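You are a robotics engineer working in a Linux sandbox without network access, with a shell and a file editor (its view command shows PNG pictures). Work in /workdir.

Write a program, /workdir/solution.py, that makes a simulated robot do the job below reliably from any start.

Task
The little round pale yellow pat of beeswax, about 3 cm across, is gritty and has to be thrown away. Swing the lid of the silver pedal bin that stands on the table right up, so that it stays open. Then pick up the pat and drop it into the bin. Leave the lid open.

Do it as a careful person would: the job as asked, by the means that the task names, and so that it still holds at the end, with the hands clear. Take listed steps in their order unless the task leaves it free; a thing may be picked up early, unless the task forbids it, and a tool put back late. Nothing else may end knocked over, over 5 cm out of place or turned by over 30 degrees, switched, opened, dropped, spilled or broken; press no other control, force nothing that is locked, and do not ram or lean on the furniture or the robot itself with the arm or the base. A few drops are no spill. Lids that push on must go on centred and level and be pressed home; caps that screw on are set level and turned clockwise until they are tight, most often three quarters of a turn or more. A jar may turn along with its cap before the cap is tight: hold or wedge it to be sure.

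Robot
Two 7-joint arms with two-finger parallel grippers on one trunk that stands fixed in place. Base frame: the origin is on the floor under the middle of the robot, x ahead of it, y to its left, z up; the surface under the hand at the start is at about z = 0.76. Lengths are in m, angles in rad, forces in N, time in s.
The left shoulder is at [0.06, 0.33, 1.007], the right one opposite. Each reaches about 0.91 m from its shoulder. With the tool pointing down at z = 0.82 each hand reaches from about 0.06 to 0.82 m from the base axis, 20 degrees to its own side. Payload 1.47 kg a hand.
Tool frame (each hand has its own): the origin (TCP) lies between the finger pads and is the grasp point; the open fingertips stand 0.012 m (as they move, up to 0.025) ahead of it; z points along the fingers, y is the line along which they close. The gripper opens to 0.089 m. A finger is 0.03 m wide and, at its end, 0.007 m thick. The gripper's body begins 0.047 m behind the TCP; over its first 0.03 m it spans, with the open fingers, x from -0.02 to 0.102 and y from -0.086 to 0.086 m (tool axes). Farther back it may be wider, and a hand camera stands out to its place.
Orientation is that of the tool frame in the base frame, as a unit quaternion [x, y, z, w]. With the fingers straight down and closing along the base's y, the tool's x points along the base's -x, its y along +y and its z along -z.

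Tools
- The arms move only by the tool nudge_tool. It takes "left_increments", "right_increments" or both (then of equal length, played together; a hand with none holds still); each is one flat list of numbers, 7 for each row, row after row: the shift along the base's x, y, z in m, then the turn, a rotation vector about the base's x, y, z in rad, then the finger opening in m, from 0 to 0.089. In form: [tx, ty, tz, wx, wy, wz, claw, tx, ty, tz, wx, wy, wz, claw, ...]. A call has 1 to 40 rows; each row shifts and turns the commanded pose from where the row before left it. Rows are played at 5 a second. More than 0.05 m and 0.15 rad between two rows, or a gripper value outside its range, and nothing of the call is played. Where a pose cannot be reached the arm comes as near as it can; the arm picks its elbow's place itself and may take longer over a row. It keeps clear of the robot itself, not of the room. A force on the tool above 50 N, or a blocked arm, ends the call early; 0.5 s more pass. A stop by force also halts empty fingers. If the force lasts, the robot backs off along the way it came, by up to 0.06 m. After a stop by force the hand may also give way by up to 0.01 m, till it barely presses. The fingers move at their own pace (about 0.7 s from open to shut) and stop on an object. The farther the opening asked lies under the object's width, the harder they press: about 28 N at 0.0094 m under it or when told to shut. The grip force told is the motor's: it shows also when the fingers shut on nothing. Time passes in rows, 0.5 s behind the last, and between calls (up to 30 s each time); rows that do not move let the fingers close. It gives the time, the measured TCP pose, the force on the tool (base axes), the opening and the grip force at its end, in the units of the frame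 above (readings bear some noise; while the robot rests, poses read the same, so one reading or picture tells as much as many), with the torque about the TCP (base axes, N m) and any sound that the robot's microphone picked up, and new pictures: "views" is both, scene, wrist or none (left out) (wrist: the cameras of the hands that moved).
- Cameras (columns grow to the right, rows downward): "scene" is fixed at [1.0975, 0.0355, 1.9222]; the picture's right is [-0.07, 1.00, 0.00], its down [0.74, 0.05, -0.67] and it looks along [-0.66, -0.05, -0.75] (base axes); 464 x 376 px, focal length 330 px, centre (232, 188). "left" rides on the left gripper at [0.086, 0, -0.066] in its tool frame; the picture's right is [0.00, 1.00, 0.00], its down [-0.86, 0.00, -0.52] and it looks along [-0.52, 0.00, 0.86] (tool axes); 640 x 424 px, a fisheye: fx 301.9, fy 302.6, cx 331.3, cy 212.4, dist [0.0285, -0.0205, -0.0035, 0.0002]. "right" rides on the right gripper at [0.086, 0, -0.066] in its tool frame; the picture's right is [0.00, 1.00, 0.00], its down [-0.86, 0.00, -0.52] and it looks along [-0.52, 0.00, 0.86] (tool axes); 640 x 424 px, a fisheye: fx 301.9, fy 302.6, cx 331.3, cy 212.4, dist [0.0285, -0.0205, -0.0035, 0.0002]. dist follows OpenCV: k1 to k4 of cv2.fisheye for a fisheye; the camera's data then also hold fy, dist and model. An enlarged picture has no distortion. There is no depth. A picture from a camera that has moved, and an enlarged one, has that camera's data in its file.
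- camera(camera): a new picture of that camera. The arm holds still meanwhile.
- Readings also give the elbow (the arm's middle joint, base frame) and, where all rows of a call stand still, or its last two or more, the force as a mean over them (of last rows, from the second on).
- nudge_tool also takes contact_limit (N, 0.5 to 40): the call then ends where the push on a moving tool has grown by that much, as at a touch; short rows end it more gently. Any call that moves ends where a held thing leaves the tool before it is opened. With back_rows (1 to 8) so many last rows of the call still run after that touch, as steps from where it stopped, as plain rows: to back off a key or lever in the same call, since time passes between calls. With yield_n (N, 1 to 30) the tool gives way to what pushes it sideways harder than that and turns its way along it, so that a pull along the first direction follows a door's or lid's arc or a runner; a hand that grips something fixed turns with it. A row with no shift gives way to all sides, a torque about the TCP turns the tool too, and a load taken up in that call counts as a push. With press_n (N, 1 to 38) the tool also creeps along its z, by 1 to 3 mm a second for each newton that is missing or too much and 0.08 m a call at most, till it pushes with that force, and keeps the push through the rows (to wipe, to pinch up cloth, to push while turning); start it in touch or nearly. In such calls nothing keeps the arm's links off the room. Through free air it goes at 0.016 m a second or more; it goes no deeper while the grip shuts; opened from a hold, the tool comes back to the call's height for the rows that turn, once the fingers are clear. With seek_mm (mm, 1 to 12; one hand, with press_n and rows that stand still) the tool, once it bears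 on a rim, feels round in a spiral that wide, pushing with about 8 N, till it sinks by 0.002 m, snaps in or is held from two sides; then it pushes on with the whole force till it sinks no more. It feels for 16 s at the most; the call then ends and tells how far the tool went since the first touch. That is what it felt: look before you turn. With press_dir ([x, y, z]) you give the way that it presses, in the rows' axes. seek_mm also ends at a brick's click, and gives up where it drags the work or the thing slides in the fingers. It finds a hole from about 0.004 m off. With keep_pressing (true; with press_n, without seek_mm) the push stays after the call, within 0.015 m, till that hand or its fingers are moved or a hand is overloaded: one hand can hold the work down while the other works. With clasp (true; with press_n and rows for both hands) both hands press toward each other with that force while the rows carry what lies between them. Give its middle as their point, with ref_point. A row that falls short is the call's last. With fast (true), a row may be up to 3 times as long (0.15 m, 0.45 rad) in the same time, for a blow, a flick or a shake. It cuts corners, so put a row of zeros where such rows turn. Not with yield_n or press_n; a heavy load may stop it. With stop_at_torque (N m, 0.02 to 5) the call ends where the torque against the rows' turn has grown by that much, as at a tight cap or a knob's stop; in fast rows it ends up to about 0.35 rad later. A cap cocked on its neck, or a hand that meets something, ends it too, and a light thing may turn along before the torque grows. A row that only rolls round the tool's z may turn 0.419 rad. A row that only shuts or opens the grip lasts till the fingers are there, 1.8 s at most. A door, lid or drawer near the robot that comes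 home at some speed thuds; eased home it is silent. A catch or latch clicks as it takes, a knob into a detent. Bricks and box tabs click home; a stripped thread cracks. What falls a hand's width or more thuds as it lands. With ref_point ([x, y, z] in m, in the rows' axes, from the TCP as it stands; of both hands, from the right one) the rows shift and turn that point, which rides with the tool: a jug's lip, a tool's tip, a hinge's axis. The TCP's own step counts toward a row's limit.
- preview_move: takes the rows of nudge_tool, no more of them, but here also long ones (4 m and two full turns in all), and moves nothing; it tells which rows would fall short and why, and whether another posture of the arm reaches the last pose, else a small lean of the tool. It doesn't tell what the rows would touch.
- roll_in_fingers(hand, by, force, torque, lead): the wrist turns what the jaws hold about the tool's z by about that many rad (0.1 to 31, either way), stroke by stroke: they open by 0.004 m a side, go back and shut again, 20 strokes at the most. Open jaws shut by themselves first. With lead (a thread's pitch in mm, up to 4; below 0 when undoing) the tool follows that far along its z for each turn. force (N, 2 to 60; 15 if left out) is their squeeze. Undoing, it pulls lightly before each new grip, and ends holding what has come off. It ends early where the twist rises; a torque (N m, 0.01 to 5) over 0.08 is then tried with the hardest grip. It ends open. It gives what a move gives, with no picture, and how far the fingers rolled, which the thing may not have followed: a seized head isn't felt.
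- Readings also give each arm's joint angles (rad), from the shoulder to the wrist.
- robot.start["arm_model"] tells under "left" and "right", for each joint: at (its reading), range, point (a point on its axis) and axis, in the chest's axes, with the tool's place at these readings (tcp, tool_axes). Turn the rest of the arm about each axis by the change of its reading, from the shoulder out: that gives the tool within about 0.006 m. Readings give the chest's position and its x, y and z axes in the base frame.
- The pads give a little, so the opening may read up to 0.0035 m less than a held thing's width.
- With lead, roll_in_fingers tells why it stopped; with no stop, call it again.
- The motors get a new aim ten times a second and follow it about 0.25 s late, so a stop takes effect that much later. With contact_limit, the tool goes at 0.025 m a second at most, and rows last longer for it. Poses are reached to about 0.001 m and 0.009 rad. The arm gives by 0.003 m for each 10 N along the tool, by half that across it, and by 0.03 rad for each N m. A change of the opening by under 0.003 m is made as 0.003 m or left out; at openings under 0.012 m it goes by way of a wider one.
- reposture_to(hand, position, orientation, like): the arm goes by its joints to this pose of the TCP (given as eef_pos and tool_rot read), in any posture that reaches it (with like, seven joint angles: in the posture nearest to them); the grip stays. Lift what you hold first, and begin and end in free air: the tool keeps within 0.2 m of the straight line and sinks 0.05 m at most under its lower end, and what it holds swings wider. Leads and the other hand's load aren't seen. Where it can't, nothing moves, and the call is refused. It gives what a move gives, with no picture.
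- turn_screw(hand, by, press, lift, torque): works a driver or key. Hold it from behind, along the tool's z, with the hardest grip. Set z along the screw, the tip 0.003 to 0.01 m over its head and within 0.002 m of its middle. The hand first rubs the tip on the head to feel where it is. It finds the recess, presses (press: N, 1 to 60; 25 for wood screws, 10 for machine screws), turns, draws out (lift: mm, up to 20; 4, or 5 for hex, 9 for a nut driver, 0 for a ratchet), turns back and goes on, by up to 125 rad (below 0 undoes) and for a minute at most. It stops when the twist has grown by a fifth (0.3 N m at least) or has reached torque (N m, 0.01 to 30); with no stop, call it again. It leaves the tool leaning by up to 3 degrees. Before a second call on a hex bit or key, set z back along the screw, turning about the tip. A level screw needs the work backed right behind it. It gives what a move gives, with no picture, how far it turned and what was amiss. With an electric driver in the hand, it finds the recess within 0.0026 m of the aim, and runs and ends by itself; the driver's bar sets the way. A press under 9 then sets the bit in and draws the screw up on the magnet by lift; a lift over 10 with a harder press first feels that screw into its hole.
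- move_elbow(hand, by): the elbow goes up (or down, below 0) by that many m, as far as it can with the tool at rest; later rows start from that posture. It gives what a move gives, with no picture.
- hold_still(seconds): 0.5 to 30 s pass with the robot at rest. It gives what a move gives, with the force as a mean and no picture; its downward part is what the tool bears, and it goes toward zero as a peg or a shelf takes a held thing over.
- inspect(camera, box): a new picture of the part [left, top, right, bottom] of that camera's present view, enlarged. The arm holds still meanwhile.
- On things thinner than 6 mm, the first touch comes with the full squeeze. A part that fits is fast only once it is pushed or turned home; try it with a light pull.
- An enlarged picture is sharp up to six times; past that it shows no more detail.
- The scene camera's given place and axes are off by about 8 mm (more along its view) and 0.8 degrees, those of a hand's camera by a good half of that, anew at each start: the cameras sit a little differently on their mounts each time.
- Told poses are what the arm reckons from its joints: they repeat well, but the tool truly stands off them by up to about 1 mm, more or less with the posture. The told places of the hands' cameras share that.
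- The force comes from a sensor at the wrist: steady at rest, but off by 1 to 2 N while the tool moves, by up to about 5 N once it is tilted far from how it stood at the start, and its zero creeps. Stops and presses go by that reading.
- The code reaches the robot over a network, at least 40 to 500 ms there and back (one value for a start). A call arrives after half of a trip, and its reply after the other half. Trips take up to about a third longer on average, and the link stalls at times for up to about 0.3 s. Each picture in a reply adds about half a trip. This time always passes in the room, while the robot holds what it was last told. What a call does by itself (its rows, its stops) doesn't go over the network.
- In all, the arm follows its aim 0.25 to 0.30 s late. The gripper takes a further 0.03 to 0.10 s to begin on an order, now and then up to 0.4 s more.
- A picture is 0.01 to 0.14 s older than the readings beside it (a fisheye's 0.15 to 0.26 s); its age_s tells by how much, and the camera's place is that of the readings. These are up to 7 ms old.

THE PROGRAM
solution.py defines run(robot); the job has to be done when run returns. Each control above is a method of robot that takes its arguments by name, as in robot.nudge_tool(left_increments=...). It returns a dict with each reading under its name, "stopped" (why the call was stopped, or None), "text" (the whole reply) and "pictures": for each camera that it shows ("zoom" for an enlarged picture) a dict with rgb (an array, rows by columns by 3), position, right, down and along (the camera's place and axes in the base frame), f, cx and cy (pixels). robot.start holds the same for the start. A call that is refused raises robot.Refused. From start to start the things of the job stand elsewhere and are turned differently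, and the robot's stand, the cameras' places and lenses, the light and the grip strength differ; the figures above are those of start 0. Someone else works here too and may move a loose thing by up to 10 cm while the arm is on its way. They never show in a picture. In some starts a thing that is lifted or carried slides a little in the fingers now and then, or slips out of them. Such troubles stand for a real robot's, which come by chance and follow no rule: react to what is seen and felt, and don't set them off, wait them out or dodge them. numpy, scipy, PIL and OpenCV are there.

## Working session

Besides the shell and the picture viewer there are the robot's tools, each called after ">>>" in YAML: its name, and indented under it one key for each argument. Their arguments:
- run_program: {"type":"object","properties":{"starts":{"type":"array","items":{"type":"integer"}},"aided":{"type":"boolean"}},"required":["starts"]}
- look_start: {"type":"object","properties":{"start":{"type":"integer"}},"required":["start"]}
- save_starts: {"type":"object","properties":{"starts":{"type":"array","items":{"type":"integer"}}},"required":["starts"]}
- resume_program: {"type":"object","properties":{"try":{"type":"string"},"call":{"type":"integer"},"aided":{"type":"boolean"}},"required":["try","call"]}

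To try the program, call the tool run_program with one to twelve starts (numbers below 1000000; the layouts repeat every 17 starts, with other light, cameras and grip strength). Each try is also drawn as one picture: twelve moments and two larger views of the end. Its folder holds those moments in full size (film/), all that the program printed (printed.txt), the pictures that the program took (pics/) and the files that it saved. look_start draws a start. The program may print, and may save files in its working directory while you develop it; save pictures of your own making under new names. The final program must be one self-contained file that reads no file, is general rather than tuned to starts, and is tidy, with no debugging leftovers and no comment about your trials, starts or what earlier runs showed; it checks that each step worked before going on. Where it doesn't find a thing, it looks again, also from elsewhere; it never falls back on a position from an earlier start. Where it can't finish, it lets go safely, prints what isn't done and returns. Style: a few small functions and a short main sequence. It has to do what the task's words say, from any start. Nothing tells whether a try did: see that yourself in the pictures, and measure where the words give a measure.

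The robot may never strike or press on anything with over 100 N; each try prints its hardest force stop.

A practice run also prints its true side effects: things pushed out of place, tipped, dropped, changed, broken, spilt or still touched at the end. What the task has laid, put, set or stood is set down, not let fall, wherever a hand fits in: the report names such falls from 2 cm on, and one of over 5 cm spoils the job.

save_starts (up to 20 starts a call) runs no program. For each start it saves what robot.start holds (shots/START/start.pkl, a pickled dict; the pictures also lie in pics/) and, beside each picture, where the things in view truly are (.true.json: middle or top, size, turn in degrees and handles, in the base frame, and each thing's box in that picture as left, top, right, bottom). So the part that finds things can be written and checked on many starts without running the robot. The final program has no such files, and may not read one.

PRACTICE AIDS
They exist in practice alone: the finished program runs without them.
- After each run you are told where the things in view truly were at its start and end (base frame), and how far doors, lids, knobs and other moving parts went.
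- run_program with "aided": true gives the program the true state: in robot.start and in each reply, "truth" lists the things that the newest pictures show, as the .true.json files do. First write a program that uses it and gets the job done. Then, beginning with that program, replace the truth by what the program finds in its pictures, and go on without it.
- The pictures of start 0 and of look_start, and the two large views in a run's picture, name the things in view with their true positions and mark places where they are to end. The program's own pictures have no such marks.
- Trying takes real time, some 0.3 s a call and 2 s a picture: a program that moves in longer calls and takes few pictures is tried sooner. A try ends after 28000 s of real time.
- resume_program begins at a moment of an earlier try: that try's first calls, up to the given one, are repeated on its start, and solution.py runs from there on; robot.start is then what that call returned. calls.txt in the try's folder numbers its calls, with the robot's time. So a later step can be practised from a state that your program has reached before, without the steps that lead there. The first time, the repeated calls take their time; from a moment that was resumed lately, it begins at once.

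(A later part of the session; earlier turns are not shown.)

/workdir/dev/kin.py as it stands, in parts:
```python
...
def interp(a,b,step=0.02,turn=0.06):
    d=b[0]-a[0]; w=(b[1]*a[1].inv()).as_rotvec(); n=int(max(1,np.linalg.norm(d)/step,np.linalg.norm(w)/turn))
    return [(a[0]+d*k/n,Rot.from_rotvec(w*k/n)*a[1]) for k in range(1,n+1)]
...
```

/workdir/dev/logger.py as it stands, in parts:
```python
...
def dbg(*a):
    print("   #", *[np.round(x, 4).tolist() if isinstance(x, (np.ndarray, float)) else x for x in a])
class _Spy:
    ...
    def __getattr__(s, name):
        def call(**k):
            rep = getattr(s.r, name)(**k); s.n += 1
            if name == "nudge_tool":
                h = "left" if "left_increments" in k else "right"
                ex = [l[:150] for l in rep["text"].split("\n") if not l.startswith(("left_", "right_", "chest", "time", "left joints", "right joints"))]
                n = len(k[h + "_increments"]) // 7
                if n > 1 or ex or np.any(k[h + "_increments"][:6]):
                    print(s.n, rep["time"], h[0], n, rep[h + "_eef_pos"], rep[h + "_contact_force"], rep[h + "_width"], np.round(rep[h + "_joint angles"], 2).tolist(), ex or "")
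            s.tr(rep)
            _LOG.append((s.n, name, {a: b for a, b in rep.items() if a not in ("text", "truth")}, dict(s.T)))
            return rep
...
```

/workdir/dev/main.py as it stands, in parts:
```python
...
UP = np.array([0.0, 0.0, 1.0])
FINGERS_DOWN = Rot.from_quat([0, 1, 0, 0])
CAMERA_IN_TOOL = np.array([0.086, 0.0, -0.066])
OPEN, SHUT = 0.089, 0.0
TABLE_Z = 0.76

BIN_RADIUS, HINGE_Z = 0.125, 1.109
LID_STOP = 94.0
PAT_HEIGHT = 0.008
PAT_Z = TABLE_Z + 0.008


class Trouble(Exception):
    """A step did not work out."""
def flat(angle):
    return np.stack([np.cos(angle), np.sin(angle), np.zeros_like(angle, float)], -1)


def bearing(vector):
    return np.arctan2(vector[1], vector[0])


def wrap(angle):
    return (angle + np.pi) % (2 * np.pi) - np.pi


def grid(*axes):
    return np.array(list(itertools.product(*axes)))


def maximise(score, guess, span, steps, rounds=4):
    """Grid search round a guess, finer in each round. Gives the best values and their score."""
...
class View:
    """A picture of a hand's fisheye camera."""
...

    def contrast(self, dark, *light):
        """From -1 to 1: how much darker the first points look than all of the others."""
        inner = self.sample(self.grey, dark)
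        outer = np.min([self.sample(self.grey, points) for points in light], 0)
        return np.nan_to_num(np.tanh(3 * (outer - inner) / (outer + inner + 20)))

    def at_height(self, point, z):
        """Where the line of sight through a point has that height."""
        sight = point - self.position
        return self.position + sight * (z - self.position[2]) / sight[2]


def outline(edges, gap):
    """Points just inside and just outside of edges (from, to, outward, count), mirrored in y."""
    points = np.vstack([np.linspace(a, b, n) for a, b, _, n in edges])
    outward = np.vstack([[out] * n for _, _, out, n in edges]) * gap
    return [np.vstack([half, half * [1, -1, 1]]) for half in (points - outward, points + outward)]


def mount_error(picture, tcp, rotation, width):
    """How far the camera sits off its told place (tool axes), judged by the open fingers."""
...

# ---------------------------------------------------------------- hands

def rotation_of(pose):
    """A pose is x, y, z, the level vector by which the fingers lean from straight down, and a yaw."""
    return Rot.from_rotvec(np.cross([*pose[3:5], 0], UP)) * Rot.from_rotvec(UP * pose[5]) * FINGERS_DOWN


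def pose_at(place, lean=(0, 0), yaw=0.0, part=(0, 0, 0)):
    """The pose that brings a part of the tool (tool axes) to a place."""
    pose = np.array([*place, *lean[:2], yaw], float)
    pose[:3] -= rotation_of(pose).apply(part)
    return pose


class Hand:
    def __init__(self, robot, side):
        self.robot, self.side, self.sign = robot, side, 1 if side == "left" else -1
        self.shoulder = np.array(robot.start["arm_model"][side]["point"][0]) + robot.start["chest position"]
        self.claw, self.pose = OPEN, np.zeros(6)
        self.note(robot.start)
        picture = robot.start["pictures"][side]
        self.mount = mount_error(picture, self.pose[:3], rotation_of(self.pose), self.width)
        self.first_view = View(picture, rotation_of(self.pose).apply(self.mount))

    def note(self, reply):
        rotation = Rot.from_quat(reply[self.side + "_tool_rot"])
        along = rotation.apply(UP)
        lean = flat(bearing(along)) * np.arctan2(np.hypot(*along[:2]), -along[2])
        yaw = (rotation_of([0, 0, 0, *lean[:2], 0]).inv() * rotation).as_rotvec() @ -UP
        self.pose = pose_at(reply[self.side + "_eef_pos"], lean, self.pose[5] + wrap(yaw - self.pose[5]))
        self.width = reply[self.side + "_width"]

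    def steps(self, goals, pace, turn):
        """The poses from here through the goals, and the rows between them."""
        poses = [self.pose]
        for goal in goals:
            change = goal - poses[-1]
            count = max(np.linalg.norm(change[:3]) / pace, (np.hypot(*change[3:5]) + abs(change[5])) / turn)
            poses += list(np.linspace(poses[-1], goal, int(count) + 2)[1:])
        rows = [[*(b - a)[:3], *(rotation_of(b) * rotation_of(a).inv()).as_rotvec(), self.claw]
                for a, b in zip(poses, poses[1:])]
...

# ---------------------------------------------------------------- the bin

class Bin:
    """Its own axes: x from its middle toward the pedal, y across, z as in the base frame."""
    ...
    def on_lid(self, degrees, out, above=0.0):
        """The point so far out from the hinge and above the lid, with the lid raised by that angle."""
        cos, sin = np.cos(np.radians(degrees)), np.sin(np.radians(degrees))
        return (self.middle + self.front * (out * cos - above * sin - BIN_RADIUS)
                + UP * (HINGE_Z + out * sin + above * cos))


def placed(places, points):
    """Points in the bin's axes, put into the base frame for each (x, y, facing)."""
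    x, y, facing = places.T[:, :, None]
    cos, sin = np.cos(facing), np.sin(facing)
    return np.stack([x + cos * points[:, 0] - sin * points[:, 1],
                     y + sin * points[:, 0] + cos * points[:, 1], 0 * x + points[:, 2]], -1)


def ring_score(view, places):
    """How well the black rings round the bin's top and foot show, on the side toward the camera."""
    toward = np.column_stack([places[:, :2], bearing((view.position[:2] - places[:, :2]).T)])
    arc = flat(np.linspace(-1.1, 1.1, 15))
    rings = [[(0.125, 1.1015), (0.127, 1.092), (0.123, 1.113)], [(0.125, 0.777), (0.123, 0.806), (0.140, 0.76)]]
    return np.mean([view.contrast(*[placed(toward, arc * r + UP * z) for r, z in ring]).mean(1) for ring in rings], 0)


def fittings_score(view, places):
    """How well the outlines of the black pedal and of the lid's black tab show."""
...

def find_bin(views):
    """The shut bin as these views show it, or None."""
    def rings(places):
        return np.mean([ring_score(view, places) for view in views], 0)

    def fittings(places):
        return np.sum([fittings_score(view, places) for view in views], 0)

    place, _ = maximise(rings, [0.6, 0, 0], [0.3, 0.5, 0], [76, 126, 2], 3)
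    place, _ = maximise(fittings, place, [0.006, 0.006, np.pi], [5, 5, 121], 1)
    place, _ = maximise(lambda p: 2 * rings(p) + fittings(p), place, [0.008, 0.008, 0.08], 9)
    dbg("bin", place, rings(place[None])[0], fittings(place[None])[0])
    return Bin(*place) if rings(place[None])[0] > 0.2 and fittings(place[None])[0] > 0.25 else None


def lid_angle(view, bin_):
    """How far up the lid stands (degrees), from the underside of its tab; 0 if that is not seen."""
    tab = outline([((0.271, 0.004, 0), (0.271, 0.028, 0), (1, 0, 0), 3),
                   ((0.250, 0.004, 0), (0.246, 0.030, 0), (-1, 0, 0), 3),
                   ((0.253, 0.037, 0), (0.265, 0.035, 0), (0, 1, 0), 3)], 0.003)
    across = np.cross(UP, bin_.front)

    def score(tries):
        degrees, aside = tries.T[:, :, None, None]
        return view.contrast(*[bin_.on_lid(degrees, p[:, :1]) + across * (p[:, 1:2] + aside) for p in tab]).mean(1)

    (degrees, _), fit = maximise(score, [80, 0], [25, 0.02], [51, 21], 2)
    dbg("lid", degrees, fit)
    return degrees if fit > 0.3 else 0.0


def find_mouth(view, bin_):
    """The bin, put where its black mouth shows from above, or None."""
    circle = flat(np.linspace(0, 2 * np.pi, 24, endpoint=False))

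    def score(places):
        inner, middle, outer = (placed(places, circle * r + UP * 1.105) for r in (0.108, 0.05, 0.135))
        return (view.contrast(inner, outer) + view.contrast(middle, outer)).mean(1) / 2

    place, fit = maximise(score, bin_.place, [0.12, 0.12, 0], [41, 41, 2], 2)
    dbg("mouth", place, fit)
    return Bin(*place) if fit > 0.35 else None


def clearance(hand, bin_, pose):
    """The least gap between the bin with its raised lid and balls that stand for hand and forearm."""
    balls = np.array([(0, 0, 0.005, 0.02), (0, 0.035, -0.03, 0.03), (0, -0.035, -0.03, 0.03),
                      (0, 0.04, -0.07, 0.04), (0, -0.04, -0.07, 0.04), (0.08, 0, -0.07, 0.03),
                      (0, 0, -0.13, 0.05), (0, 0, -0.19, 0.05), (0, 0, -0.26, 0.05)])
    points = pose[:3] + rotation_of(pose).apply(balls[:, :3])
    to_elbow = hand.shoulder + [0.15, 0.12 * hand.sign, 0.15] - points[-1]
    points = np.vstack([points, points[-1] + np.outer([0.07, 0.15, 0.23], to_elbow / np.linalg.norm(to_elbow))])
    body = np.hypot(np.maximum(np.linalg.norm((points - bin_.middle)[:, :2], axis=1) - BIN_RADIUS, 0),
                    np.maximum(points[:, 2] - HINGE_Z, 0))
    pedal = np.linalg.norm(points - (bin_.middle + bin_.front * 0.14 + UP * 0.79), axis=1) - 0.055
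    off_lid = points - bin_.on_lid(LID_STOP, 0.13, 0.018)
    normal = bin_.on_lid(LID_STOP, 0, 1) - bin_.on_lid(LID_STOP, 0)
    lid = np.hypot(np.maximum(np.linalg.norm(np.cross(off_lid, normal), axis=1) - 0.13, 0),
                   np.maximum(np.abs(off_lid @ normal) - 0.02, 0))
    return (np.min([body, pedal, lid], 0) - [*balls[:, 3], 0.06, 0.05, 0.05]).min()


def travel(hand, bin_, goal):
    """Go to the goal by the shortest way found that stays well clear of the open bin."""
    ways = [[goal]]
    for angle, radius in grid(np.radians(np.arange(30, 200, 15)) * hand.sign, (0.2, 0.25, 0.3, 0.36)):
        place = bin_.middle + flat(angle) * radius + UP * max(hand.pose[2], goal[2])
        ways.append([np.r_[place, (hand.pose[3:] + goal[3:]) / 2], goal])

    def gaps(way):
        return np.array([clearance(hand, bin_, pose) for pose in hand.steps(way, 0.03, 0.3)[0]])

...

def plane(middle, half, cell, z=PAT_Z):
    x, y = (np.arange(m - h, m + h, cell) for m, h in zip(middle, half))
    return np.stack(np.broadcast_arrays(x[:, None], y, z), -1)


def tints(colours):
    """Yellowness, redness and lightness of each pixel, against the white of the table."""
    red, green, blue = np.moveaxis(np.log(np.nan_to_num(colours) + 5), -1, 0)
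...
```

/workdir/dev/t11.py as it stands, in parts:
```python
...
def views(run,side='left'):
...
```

View /workdir/pics/a.png

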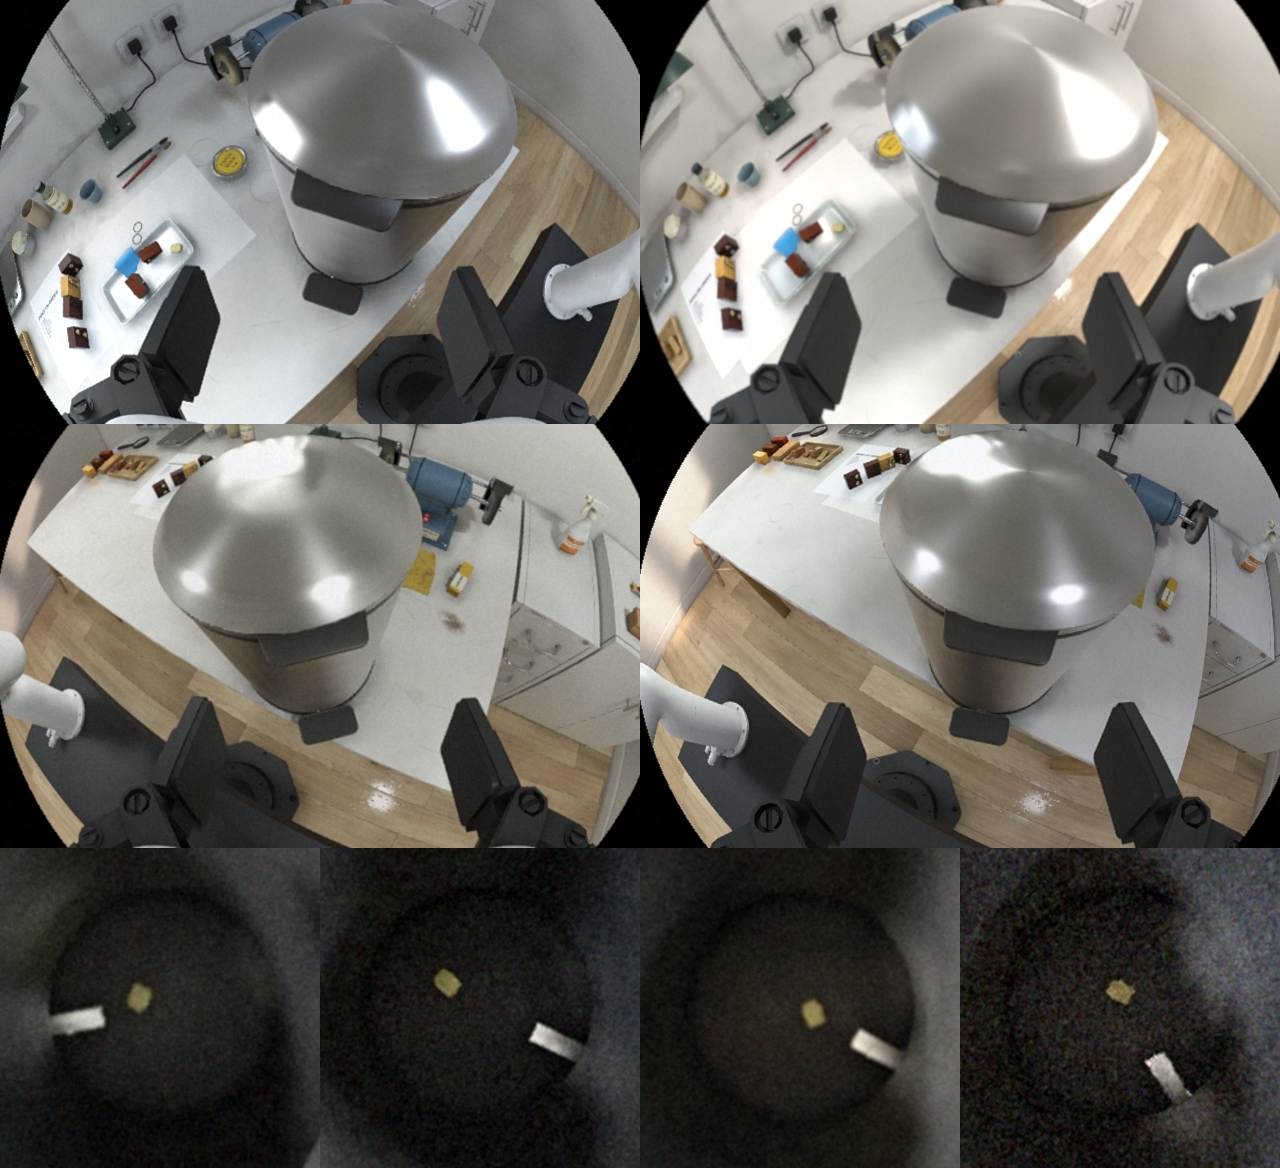

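```bash
cd /workdir && cp dev/main.py dev/main_v1.py && python - <<'EOF'
s=open('dev/main_v1.py').read()
head=s[:s.index("# ---------------------------------------------------------------- hands")]
head=head.replace('''
    def at_height(self, point, z):
        """Where the line of sight through a point has that height."""
        sight = point - self.position
        return self.position + sight * (z - self.position[2]) / sight[2]
''','')
head=head.replace("FINGERS_DOWN = Rot.from_quat([0, 1, 0, 0])","FINGERS_DOWN = Rot.from_quat([1, 0, 0, 0])")
head=head.replace('''TABLE_Z = 0.76

BIN_RADIUS, HINGE_Z = 0.125, 1.109
LID_STOP = 94.0
PAT_HEIGHT = 0.008
PAT_Z = TABLE_Z + 0.008
''','''FINGERTIPS = np.array([0.0, 0.0, 0.025])
HAND_BALLS = np.array([(0, 0, 0.005, 0.02), (0, 0.035, -0.03, 0.03), (0, -0.035, -0.03, 0.03),
                       (0, 0.04, -0.07, 0.04), (0, -0.04, -0.07, 0.04), (0.08, 0, -0.07, 0.03),
                       (0, 0, -0.13, 0.055), (0, 0, -0.19, 0.05), (0, 0, -0.26, 0.05)])
TABLE_Z, PAT_Z = 0.76, 0.768
BIN_RADIUS, BIN_FLOOR_Z, HINGE_Z, LID_STOP = 0.125, 0.79, 1.109, 94.0
''')
head=head.replace("OPEN, SHUT = 0.089, 0.0\nFINGERTIPS","FINGERTIPS").replace("TABLE_Z, PAT_Z","OPEN, SHUT = 0.089, 0.0\nTABLE_Z, PAT_Z")
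head=head.replace('''def outline(edges, gap):''','''def plane(middle, half, cell, z=PAT_Z):
    """A level raster of points."""
    x, y = (np.arange(m - h, m + h, cell) for m, h in zip(middle, half))
    return np.stack(np.broadcast_arrays(x[:, None], y, z), -1)


def outline(edges, gap):''')
head=head.replace('''    def contrast(self, dark, *light):''','''    def white(self):
        return np.median(self.rgb[self.grey > np.percentile(self.grey, 80)], 0)

    def contrast(self, dark, *light):''')
body='''# ---------------------------------------------------------------- hands

def rotation_of(pose):
    """A pose is x, y, z, the level vector by which the fingers lean from straight down, and the camera's bearing."""
    lean = pose[..., 3:] * [1, 1, 0]
    return Rot.from_rotvec(np.cross(lean, UP)) * Rot.from_rotvec(pose[..., 5:] * UP) * FINGERS_DOWN


def pose_at(place, lean=(0, 0), yaw=0.0, part=(0, 0, 0)):
    """The pose that brings a part of the tool (tool axes) to a place."""
    pose = np.array([*place, *lean[:2], yaw], float)
    pose[:3] -= rotation_of(pose).apply(part)
    return pose


def shifted(pose, shift):
    return pose + np.r_[shift, 0, 0, 0]


class Hand:
    def __init__(self, robot, side):
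        self.robot, self.side, self.sign = robot, side, 1 if side == "left" else -1
        self.shoulder = np.array(robot.start["arm_model"][side]["point"][0]) + robot.start["chest position"]
        self.rest = pose_at([0.26, 0.47 * self.sign, 1.25], yaw=0.6 * self.sign)
        self.claw, self.pose, self.source = OPEN, self.rest, None
        self.note(robot.start)
        picture = robot.start["pictures"][side]
        self.mount = mount_error(picture, self.pose[:3], rotation_of(self.pose), self.width)
        self.first_view = View(picture, rotation_of(self.pose).apply(self.mount))

    def heading(self, place):
        return bearing(place[:3] - self.shoulder)

    def note(self, reply):
        rotation = Rot.from_quat(reply[self.side + "_tool_rot"])
        along = rotation.apply(UP)
        lean = flat(bearing(along)) * np.arctan2(np.hypot(*along[:2]), -along[2])
        yaw = (rotation_of(np.r_[0, 0, 0, lean]).inv() * rotation).as_rotvec() @ -UP
        self.pose = pose_at(reply[self.side + "_eef_pos"], lean, yaw)
        self.width = reply[self.side + "_width"]

    def straighten(self):
        """Go to the rest pose with the elbow up and no joint twisted."""
        like = [-self.sign * self.heading(self.rest), -0.6, 0, 1.8, 0, 2.0, 0]
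        self.note(self.robot.reposture_to(hand=self.side, position=self.rest[:3].tolist(), like=like,
                                          orientation=rotation_of(self.rest).as_quat().tolist()))

    def play(self, rows, **options):
        reply = self.robot.nudge_tool(**{self.side + "_increments": np.ravel(rows).tolist()}, views="none", **options)
        self.note(reply)
        return reply["stopped"]

    def glide(self, *goals, pace=0.035, touch=None):
        """Go through the goals. Gives what ended the move early, such as a touch of that many N, or None."""
        poses = [self.pose]
        for goal in goals:
            change = goal - poses[-1]
            count = max(np.linalg.norm(change[:3]) / pace, (np.hypot(*change[3:5]) + abs(change[5])) / 0.12)
            poses += list(np.linspace(poses[-1], goal, int(count) + 2)[1:])
        for first in range(0, len(poses) - 1, 32):
            part = poses[first:first + 33]
            rows = [[*(b - a)[:3], *(rotation_of(b) * rotation_of(a).inv()).as_rotvec(), self.claw]
                    for a, b in zip(part, part[1:])]
            stopped = self.play(rows, **({"contact_limit": touch} if touch else {}))
            if stopped or np.linalg.norm((self.pose - part[-1])[:3]) > 0.015:
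                return stopped or "the place is out of reach"
        return None

    def move(self, *goals, **options):
        hitch = self.glide(*goals, **options)
        if hitch:
            raise Trouble(f"the {self.side} hand stopped short: {hitch}")

    def grip(self, claw):
        self.claw = claw
        self.play([[0, 0, 0, 0, 0, 0, claw]] * 2)

    def holding(self):
        return self.claw == SHUT and self.width > 0.004

    def look(self):
        self.play([[0, 0, 0, 0, 0, 0, self.claw]])
        picture = self.robot.camera(camera=self.side)["pictures"][self.side]
        return View(picture, rotation_of(self.pose).apply(self.mount))


'''
binpart=s[s.index("# ---------------------------------------------------------------- the bin"):s.index("def find_bin(views)")]
lidangle=s[s.index("def lid_angle"):s.index("def find_mouth")]
rest='''def fit_bin(views, guess, span):
    """The shut bin within that span of a guess at its x, y and facing, or None."""
    def score(places):
        return np.sum([2 * ring_score(view, places) / len(views) + fittings_score(view, places) for view in views], 0)

    place, fit = maximise(score, guess, span, 15)
    dbg("bin", place, fit, [(ring_score(v, place[None])[0].round(2), fittings_score(v, place[None])[0].round(2)) for v in views])
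    return Bin(*place) if fit > 0.75 else None


def find_bin(views):
    """The shut bin anywhere in front of the robot, or None."""
    place, _ = maximise(lambda p: sum(ring_score(view, p) for view in views), [0.6, 0, 0], [0.3, 0.5, 0], [76, 126, 2], 3)
    place, _ = maximise(lambda p: sum(fittings_score(view, p) for view in views), place, [0.006, 0.006, np.pi], [5, 5, 121], 1)
    return fit_bin(views, place, [0.008, 0.008, 0.08])


'''+lidangle+'''def find_mouth(view, bin_):
    """The bin, put where its black mouth shows from above, or None."""
    circle = flat(np.linspace(0, 2 * np.pi, 24, endpoint=False))

    def score(places):
        outer, *inner = (placed(places, circle * r + UP * HINGE_Z) for r in (0.13, 0.112, 0.1, 0.05))
        return np.mean([view.contrast(ring, outer) for ring in inner], (0, 2))

    place, fit = maximise(score, bin_.place, [0.12, 0.12, 0], [41, 41, 2], 2)
    dbg("mouth", place, fit)
    return Bin(*place) if fit > 0.35 else None


def clearance(hand, bin_, poses):
    """For each pose, the least gap between the bin with its raised lid and balls that stand for hand and forearm."""
    points = poses[:, None, :3] + HAND_BALLS[:, :3] @ rotation_of(poses).inv().as_matrix()
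    forearm = points[:, -1:] + (hand.shoulder + UP * 0.2 - points[:, -1:]) * [[0.15], [0.3], [0.45], [0.6]]
    points = np.concatenate([points, forearm], 1)
    body = np.hypot(np.maximum(np.linalg.norm((points - bin_.middle)[..., :2], axis=-1) - BIN_RADIUS, 0),
                    np.maximum(points[..., 2] - HINGE_Z, 0))
    pedal = np.linalg.norm(points - (bin_.middle + bin_.front * 0.14 + UP * 0.79), axis=-1) - 0.055
    off_lid = points - bin_.on_lid(LID_STOP, 0.13, 0.018)
    normal = bin_.on_lid(LID_STOP, 0, 1) - bin_.on_lid(LID_STOP, 0)
    lid = np.hypot(np.maximum(np.linalg.norm(np.cross(off_lid, normal), axis=-1) - 0.13, 0),
                   np.maximum(np.abs(off_lid @ normal) - 0.02, 0))
    return (np.min([body, pedal, lid], 0) - [*HAND_BALLS[:, 3], 0.06, 0.06, 0.06, 0.06]).min(1)


def way_round(hand, bin_, start, goal):
    """The poses of a short way to the goal that bends round the open bin."""
    blend = np.array([np.interp(np.linspace(0, 3, 19), range(4), weights) for weights in np.eye(4)]).T

    def corners(bends):
        return np.linspace(start, goal, 4) + np.pad(bends.reshape(-1, 2, 2), [(0, 0), (1, 1), (0, 4)])

    def gaps(bends):
        return clearance(hand, bin_, (blend @ corners(bends)).reshape(-1, 6)).reshape(len(bends), -1)

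    def score(bends):
        strain = np.sum(np.diff(corners(bends), axis=1) ** 2, (1, 2))
        return -strain - 100 * np.sum(np.maximum(0.03 - gaps(bends), 0) ** 2, 1)

    bends = np.zeros(4)
    if gaps(bends[None]).min() < 0.03:
        bends, _ = maximise(score, bends, [0.15] * 4, 7, 3)
    gap = gaps(bends[None])[0]
    dbg("way", corners(bends)[0, 1:, :3].round(2), gap.min().round(3))
    if gap.min() < min(gap[0] - 0.005, 0):
        raise Trouble("there is no free way past the bin")
    return list(corners(bends)[0, 1:])


def travel(hand, bin_, *goals):
    way = [hand.pose]
    for goal in goals:
        way += way_round(hand, bin_, way[-1], goal)
    hand.move(*way[1:])


# ---------------------------------------------------------------- opening the lid

def locate_bin(hands):
    """Look for the shut bin with both hands' cameras, from one place after another."""
    for x, y in ((0.26, 0.42), (0.3, 0.25), (0.42, 0.42)):
        for hand in hands:
            hand.move(pose_at([x, y * hand.sign, 1.25], yaw=2.5 * hand.sign))
        bin_ = find_bin([hand.look() for hand in hands])
        for hand in hands:
            hand.move(hand.rest)
        if bin_:
            return bin_
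    raise Trouble("the bin was not found")


def hook_pose(hand, bin_, degrees, out, above, tilt):
    """The pose, camera uppermost, with the fingertips' upper corner at this point of the lid's axes."""
    inward = bearing(-bin_.front)
    heading = inward + np.clip(wrap(hand.heading(bin_.middle) - inward), -0.3, 0.3)
    return pose_at(bin_.on_lid(degrees, out, above), flat(heading) * np.radians(tilt), heading,
                   part=FINGERTIPS + [0.015, 0, 0])


def swing_lid(hand, bin_):
    """Put the shut fingertips under the tab, lead the lid up along its arc and ease it onto its stop.

    True if the lid is then seen to stay up by itself.
    """
    def pose(*where):
        return hook_pose(hand, bin_, *where)

    hand.grip(SHUT)
    hand.move(pose(0, 0.30, 0.03, 55))
    arc = [pose(d, np.interp(d, [4, 14], [0.257, 0.235]), 0, np.interp(d, [35, 85], [55, 75]))
           for d in (0, 4, *range(14, 86, 7))]
    hitch = (hand.glide(pose(0, 0.29, -0.025, 55), pose(0, 0.257, -0.025, 55), pace=0.01, touch=4)
             or hand.glide(*arc, pace=0.012, touch=10))
    if hitch:
        hand.move(shifted(hand.pose, bin_.front * 0.06), pace=0.015)
        return False
    for _ in range(2):
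        hand.glide(pose(LID_STOP + 2, 0.235, 0, 75), pace=0.002, touch=2.5)
        hand.move(pose(90, 0.235, -0.12, 75), pace=0.02)
        degrees = lid_angle(hand.look(), bin_)
        if not 0 < degrees < 88:
            break
    return degrees >= 88


def open_lid(hands, bin_):
    """Gives the bin as last seen, once its lid stays up."""
    for _ in range(4):
        bin_ = bin_ or locate_bin(hands)
        hand = hands[0] if bearing(-bin_.front) < -0.35 else hands[1]
        hand.grip(OPEN)
        hand.move(hook_pose(hand, bin_, 0, 0.31, 0.08, 55))
        bin_ = fit_bin([hand.look()], bin_.place, [0.018, 0.018, 0.12])
        is_up = bin_ and swing_lid(hand, bin_)
        hand.move(*[hook_pose(hand, bin_, 0, 0.31, 0.14, 50)] if bin_ else [], hand.rest)
        hand.grip(OPEN)
        if is_up:
            return bin_
        bin_ = None
    raise Trouble("the lid could not be swung up")


# ---------------------------------------------------------------- finding the pat

class Spot:
    """A yellow patch, with how badly its colour, size and shape fit the pat, lying or on edge."""

    def __init__(self, points, cell, yellow, red, light):
        self.points, self.middle = points, points.mean(0)
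        narrow, wide = np.linalg.eigvalsh(np.cov(points[:, :2].T))
        self.traits = np.array([yellow, red, light, np.log(len(points) * cell ** 2 / 5e-4), np.log(wide / narrow) / 2])
        self.misfit = np.linalg.norm((self.traits - [0.33, 0.04, -0.1, -0.15, 0.35]) / [0.08, 0.02, 0.25, 0.35, 0.4])


def tints(colours):
    """Yellowness, redness and lightness of each pixel, against the white of the table."""
    red, green, blue = np.moveaxis(np.log(np.nan_to_num(colours) + 5), -1, 0)
    maps = np.array([green - blue, red - green, green])
    seen = np.isfinite(colours[..., 0])
    bright = seen & (green > np.percentile(green[seen], 90) - 0.6)
    return maps - np.median(maps[:, bright], 1)[:, None, None]


def pat_spots(view, middle, half, cell):
    """The patches on this part of the table that may be the pat, the likeliest first."""
    points = plane(middle, half, cell)
    colours = cv2.GaussianBlur(view.colours(points), (0, 0), 1.2)
    if np.isfinite(colours).mean() < 0.02:
        return []
    yellow, red, light = tints(colours)
    labels, _ = ndimage.label(ndimage.binary_opening((yellow > 0.17) & (red < 0.16) & (light > -0.9), iterations=2))
    spots = []
    for number, box in enumerate(ndimage.find_objects(labels), 1):
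        patch = labels[box] == number
        if 1.2e-4 < patch.sum() * cell ** 2 < 20e-4:
            core = ndimage.distance_transform_edt(np.pad(patch, 1))[1:-1, 1:-1]
            core = core >= core.max() / 2
            spots.append(Spot(points[box][patch], cell, *(np.median(m[box][core]) for m in (yellow, red, light))))
    spots.sort(key=lambda spot: spot.misfit)
    dbg("spots", [(s.middle[:2].round(4).tolist(), s.traits.round(2).tolist(), float(s.misfit.round(1))) for s in spots[:2]])
    return [spot for spot in spots if spot.misfit < 3.5]


def lean_for(hand, bin_, place):
    """The least lean that brings the fingertips to a far place and keeps the wrist off a bin close by."""
    out, to_bin = place - hand.shoulder, (bin_.middle - place)[:2]
    distance, tips_to_wrist, arm = np.linalg.norm(out), 0.282, 0.64
    spread = np.arccos(np.clip((distance ** 2 + tips_to_wrist ** 2 - arm ** 2) / (2 * distance * tips_to_wrist), -1, 1))
    reach = max(np.arctan2(np.hypot(*out[:2]), -out[2]) - spread - 0.272, 0)
    return flat(bearing(out)) * reach + flat(bearing(to_bin)) * np.interp(np.hypot(*to_bin), [0.14, 0.24], [0.55, 0])


def crowding(hand, bin_, poses):
    return 100 * np.maximum(0.02 - clearance(hand, bin_, np.array(poses)), 0)


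def look_down_on(hand, bin_, place):
    """Bring the camera straight over the pat, following it if it has moved. Gives the view and the spot, or None."""
    for _ in range(4):
        heading, away = hand.heading(place), flat(bearing(place - bin_.middle))
        lean = lean_for(hand, bin_, place) + flat(heading) * 0.25
        poses = [pose_at(place + UP * 0.19 + away * aside, lean, heading + turn, part=CAMERA_IN_TOOL)
                 for aside, turn in grid([0, 0.03, 0.06], [0, 0.8, -0.8, 1.6, -1.6, 2.4, -2.4])]
        travel(hand, bin_, poses[crowding(hand, bin_, poses).argmin()])
        view = hand.look()
        spots = pat_spots(view, place, (0.16, 0.16), 0.0006)
        if not spots:
            return None
        if np.linalg.norm(spots[0].middle - place) < 0.025:
            break
        place = spots[0].middle
    return view, spots[0]


def find_pat(hand, bin_):
    """Look over the hand's side of the table from one place after another, and at likely patches from close by."""
    for ahead, aside, turn in ((0.05, 0.34, 0), (0.17, 0.3, -0.9), (-0.08, 0.36, 0), (0.1, 0.55, 0)):
        place = bin_.middle + [ahead, aside * hand.sign, 1.06]
        yaw = hand.heading(place) + turn * hand.sign
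        travel(hand, bin_, pose_at(place, flat(hand.heading(place)) * 0.55, yaw))
        hand.grip(OPEN)
        for guess in pat_spots(hand.look(), bin_.middle + [0.1, 0.3 * hand.sign, 0], (0.36, 0.42), 0.0012)[:3]:
            sighting = np.hypot(*(guess.middle - bin_.middle)[:2]) > BIN_RADIUS and look_down_on(hand, bin_, guess.middle)
            if sighting:
                return sighting
    return None


# ---------------------------------------------------------------- throwing the pat away

def clutter_round(view, spot, cell=0.001, half=0.06):
    """A function of places near the pat: 1 on the edge of any other thing, and less farther off."""
    points = plane(spot.middle, (half, half), cell)

    def cells(places):
        return np.moveaxis((places - points[0, 0])[..., :2] / cell, -1, 0)

    shades = cv2.GaussianBlur(np.log(np.nan_to_num(view.colours(points), nan=128) + 20), (0, 0), 1)
    edges = cv2.Canny(np.clip(shades * 100 - 300, 0, 255).astype(np.uint8), 12, 24, L2gradient=True) > 0
    own = np.zeros_like(edges)
    own[tuple(np.clip(cells(spot.points).round().astype(int), 0, len(own) - 1))] = True
    nearness = np.exp(-ndimage.distance_transform_edt(~edges | ndimage.binary_dilation(own, iterations=6)) * cell / 0.01)
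    return lambda places: ndimage.map_coordinates(nearness, cells(places), order=1, mode="nearest")


def plan_grasp(hand, bin_, view, spot, misses):
    """The pose and the opening that put the fingertips on the barest ground beside the pat."""
    clutter, lean = clutter_round(view, spot), lean_for(hand, bin_, spot.middle)

    def option(turn, shift):
        yaw = hand.heading(spot.middle) + turn
        along, closing = flat(yaw), flat(yaw + np.pi / 2)
        span = (spot.points - spot.middle) @ closing
        width = np.ptp(span)
        middle = spot.middle + along * shift + closing * (span.max() + span.min()) / 2
        corners = middle + grid([-0.015, 0.015], np.outer([-1, 1], width / 2 + np.array([0.005, 0.012])).ravel()) @ [along, closing]
        pose = pose_at(middle, lean, yaw, part=FINGERTIPS)
        tried = sum(np.exp(-(np.sin(yaw - old[5]) / 0.3) ** 2 - np.sum((pose - old)[:2] ** 2) / 0.008 ** 2) for old in misses)
        cost = clutter(corners).sum() + 80 * width + 3000 * shift ** 2 + 2 * abs(lean @ closing) + 0.05 * abs(turn) + 2 * tried
        return cost, pose, width + 0.01

    costs, poses, claws = zip(*itertools.starmap(option, grid(np.linspace(-2.4, 2.4, 49), np.linspace(-0.008, 0.008, 9))))
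    best = np.argmin(costs + crowding(hand, bin_, poses))
    dbg("grasp", poses[best], claws[best])
    return poses[best], claws[best]


def holds_pat(hand):
    """The fingers are held apart by something, and that is yellow."""
    view = hand.look()
    between = grid(np.linspace(-0.025, 0.025, 26), np.linspace(-0.004, 0.004, 5), [0.022])
    red, green, blue = np.log(view.colours(hand.pose[:3] + rotation_of(hand.pose).apply(between)) / view.white() + 0.03).T
    dbg("holds", hand.width, np.mean((green - blue > 0.17) & (red - green < 0.16)))
    return hand.holding() and np.mean((green - blue > 0.17) & (red - green < 0.16)) > 0.1


def feel_down(hand, pose):
    """Lower the hand through this pose till it touches."""
    if not hand.glide(shifted(pose, UP * 0.012), pace=0.01, touch=3):
        hand.glide(shifted(pose, UP * -0.012), pace=0.002, touch=2)
    hand.move(shifted(hand.pose, UP * 0.0008))


def hover(hand, bin_, pose, height):
    """The pose with the fingertips so much higher."""
    tips = pose[:3] + rotation_of(pose).apply(FINGERTIPS) + UP * height
    return pose_at(tips, lean_for(hand, bin_, tips), pose[5], part=FINGERTIPS)


def pick_pat(hand, bin_, view, spot, misses):
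    """One try at the pat. The poses at which the fingers got no hold are added to the misses."""
    pose, hand.claw = plan_grasp(hand, bin_, view, spot, misses)
    travel(hand, bin_, hover(hand, bin_, pose, 0.08))
    hand.move(shifted(pose, UP * 0.035), pace=0.015, touch=5)
    spots = pat_spots(hand.look(), spot.middle, (0.1, 0.1), 0.0005)
    if not spots or np.linalg.norm(spots[0].middle - spot.middle) > 0.012:
        raise Trouble("the pat is no longer under the hand")
    closing = flat(pose[5] + np.pi / 2)
    hand.source = shifted(pose, closing * (closing @ (spots[0].middle - spot.middle)))
    feel_down(hand, hand.source)
    leeway = 0.001 * sum(np.linalg.norm(old[:3] - pose[:3]) < 0.025 for old in misses)
    misses.append(pose)
    dbg("height", hand.pose[2] - pose[2])
    if hand.pose[2] > pose[2] + 0.001 + leeway:
        raise Trouble("a finger came down on something beside the pat")
    hand.grip(SHUT)
    hand.move(shifted(hand.pose, UP * 0.03), hover(hand, bin_, pose, 0.08), pace=0.015)
    if not holds_pat(hand):
        raise Trouble("the fingers did not get hold of the pat")
    misses.clear()


def drop_pose(hand, bin_, place, lean):
    """The pose with the fingertips at this place, leaning along or toward the lid, camera uppermost."""
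    inward = bearing(-bin_.front)
    heading = inward + np.clip(wrap(hand.heading(bin_.middle) - inward), -1.4, 1.4)
    return pose_at(place, flat(heading) * lean, heading, part=FINGERTIPS)


def go_over_mouth(hand, bin_):
    """Rise beside the bin and go over its rim. Gives the bin as seen from there, or None if its mouth is not seen."""
    beside = drop_pose(hand, bin_, bin_.middle + flat(1.35 * hand.sign) * 0.29 + UP * 1.15, 0.95)
    over = drop_pose(hand, bin_, bin_.middle + bin_.front * 0.02 + UP * 1.16, 0.6)
    travel(hand, bin_, *([beside] if hand.pose[2] < HINGE_Z else []), over)
    return find_mouth(hand.look(), bin_)


def drop_pat(hand, bin_):
    hand.move(drop_pose(hand, bin_, bin_.middle + bin_.front * 0.02 + UP * 1.125, 0.6), pace=0.015)
    hand.grip(OPEN)
    hand.move(drop_pose(hand, bin_, bin_.middle + bin_.front * 0.02 + UP * 1.16, 0.6))


def pat_in_bin(hand, bin_):
    """A yellow patch shows on the black floor of the bin."""
    view, points = hand.look(), plane(bin_.middle, (0.11, 0.11), 0.002, BIN_FLOOR_Z)
    red, green, blue = cv2.GaussianBlur(np.nan_to_num(view.colours(points)) / view.white(), (0, 0), 1.5).T
    inside = np.linalg.norm((points - bin_.middle)[..., :2], axis=-1).T < 0.115
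    yellow = inside & (green - blue > 0.025) & (green > 1.2 * blue) & (red < 1.3 * green)
    dbg("in bin", yellow.sum(), (green - blue)[inside].max())
    return yellow.sum() >= 20


def let_go(hand, bin_):
    """Put whatever the hand holds back where it came from, and lift the hand clear of the table."""
    if hand.holding():
        travel(hand, bin_, shifted(hand.source, UP * 0.03))
        feel_down(hand, hand.source)
        hand.grip(hand.width + 0.012)
    if hand.pose[2] < TABLE_Z + 0.1:
        hand.glide(shifted(hand.pose, UP * 0.03), hover(hand, bin_, hand.pose, TABLE_Z + 0.12 - hand.pose[2]), pace=0.02)


def discard_pat(hand, bin_):
    """True once the pat is seen in the bin; False if this hand does not find it or cannot bring it there."""
    misses = []
    for _ in range(12):
        try:
            sighting = find_pat(hand, bin_)
            if not sighting:
                return False
            pick_pat(hand, bin_, *sighting, misses)
            seen = go_over_mouth(hand, bin_)
            if not seen:
                let_go(hand, bin_)
                raise Trouble("the bin's mouth is not under the hand")
            bin_ = seen
            drop_pat(hand, bin_)
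        except Trouble as trouble:
            print(f"Trying again: {trouble}")
            let_go(hand, bin_)
            if hand.pose[2] < HINGE_Z or not go_over_mouth(hand, bin_):
                continue
            hand.grip(OPEN)
        if pat_in_bin(hand, bin_):
            return True
    return False


def run(robot):
    hands = [Hand(robot, side) for side in ("left", "right")]
    for hand in hands:
        hand.straighten()
    bin_ = open_lid(hands, find_bin([hand.first_view for hand in hands]))
    for hand in hands:
        done = discard_pat(hand, bin_)
        travel(hand, bin_, hand.rest)
        if done:
            return
    print("Not done")
'''
open('dev/main.py','w').write(head+body+binpart+rest)
EOF
sed -i 's/            if name == "nudge_tool":/            if name == "reposture_to": print(s.n, rep["time"], "reposture", k["hand"], rep[k["hand"] + "_eef_pos"], np.round(rep[k["hand"] + "_joint angles"], 2).tolist(), rep["stopped"])\n            if name == "nudge_tool":/' dev/logger.py
cat > dev/t13.py <<'EOF'
from t11 import *
import types
def old_views(run,side='left'):
    return views(run,side)
class H:
    shoulder=np.array([0.06,0.33,1.007]); sign=1
    heading=m.Hand.heading
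def wall(p):  # height of the dish wall / block over the floor, relative to the pat's first place
    h=np.maximum(1.1*(-0.0175-p[:,1]),1.1*(-0.0255-p[:,0]-0.04*p[:,1])).clip(0,0.012)
    return np.where((p[:,0]>0.018)&(p[:,1]>0.024),0.022,h)
ims=[]
for run in ['008_start2','009_start0','009_start1','009_start3','009_start11','009_start13']:
    first=True
    for n,v,r,T in views(run):
        if 0.93<v.position[2]<0.98:
            c=np.array(T['pat of beeswax'][0])
            sp=m.pat_spots(v,c,(0.16,0.16),0.0006)[0]
            b=m.Bin(*T['bin'][0][:2],np.radians(T['bin'][1]-90))
            misses=[]; out=[]
            for k in range(3):
                pose,claw=m.plan_grasp(H(),b,v,sp,misses); misses.append(pose)
                tips=pose[:3]+m.rotation_of(pose).apply(m.FINGERTIPS); al,cl=m.flat(pose[5]),m.flat(pose[5]+np.pi/2)
                pts=tips+m.grid(np.linspace(-.015,.015,7),[-claw/2-.007,-claw/2,claw/2,claw/2+.007])@[al,cl]
                out.append((int(np.degrees(pose[5])%180),round(float((tips-sp.middle)@al*np.sign(al[1]))*1000,1),round(claw*1000,1),round(wall(pts-sp.middle).max()*1000,1)))
                if k==0: P0=pts
            print(run,n,c,round(sp.misfit,1),[tuple(map(float,o)) for o in out])
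            if first or run.startswith('008') and n>60:
                P=m.plane(c,(0.06,0.06),0.00035); col=np.nan_to_num(v.colours(P)); cl_=m.clutter_round(v,sp)(P)
                col[...,0]=np.where(cl_>0.93,255,col[...,0]); col=col.astype(np.uint8)
                for p in P0: cv2.circle(col,(int((p[1]-P[0,0,1])/0.00035),int((p[0]-P[0,0,0])/0.00035)),2,(0,0,255),-1)
                ims.append(col[::-1][:342,:342])
            first=False
Image.fromarray(np.vstack([np.hstack(ims[k:k+4]) for k in range(0,8,4)])).save('pics/a.png')
EOF
export MALLOC_MMAP_THRESHOLD_=1000000000 MALLOC_TRIM_THRESHOLD_=1000000000 OMP_NUM_THREADS=1; rm pics/a.png; python dev/t13.py
```

```text
008_start2 26 [0.669 0.273 0.769] 0.6 [(57.0, 8.0, 30.5, 0.3), (46.0, -2.0, 30.4, 11.3), (80.0, 2.0, 34.0, 0.4)]
008_start2 47 [0.669 0.273 0.769] 0.6 [(57.0, 8.0, 30.5, 0.3), (34.0, 0.0, 32.1, 10.8), (83.0, 2.0, 34.4, 0.1)]
008_start2 68 [0.526 0.302 0.764] 0.4 [(96.0, 4.0, 29.9, 0.0), (125.0, 8.0, 32.0, 6.8), (65.0, 2.0, 34.7, 4.9)]
008_start2 89 [0.609 0.301 0.765] 0.6 [(2.0, 8.0, 29.8, 5.2), (2.0, -4.0, 29.8, 5.9), (100.0, -2.0, 36.3, 4.0)]
009_start0 31 [0.719 0.173 0.769] 0.7 [(60.0, 8.0, 30.8, 0.0), (43.0, -2.0, 30.6, 11.5), (72.0, -4.0, 32.5, 8.5)]
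009_start0 52 [0.719 0.171 0.769] 0.7 [(60.0, 8.0, 30.6, 0.0), (66.0, -2.0, 31.5, 7.9), (37.0, 4.0, 31.4, 7.7)]
009_start0 72 [0.622 0.162 0.764] 0.5 [(0.0, 2.0, 29.8, 4.8), (94.0, 2.0, 35.7, 0.1), (111.0, -6.0, 35.9, 12.0)]
009_start1 27 [0.769 0.173 0.769] 0.6 [(56.0, 4.0, 30.1, 4.2), (179.0, 0.0, 37.1, 9.0), (138.0, 8.0, 36.0, 9.4)]
009_start1 48 [0.773 0.17  0.769] 0.6 [(73.0, 6.0, 32.7, 0.0), (44.0, 2.0, 30.0, 8.1), (138.0, -8.0, 36.1, 12.0)]
009_start1 69 [0.773 0.17  0.769] 0.6 [(61.0, 6.0, 30.8, 1.0), (38.0, 4.0, 31.4, 7.7), (92.0, -4.0, 35.7, 3.0)]
009_start3 31 [0.719 0.123 0.769] 1.1 [(57.0, 8.0, 30.7, 0.5), (39.0, 4.0, 31.3, 7.6), (82.0, 2.0, 34.4, 0.4)]
009_start3 52 [0.719 0.123 0.769] 1.1 [(57.0, 8.0, 30.7, 0.5), (34.0, 4.0, 32.2, 8.4), (82.0, 4.0, 34.5, 0.0)]
009_start11 46 [0.769 0.123 0.769] 0.8 [(46.0, 2.0, 30.1, 7.9), (163.0, -4.0, 37.6, 12.0), (71.0, -4.0, 32.7, 8.6)]
009_start13 27 [0.719 0.223 0.769] 0.7 [(48.0, 4.0, 30.2, 6.1), (65.0, -2.0, 31.6, 8.2), (159.0, -4.0, 37.8, 12.0)]
009_start13 48 [0.718 0.222 0.769] 0.7 [(48.0, 6.0, 30.2, 4.4), (67.0, -2.0, 32.0, 7.7), (136.0, 8.0, 36.8, 9.6)]
```

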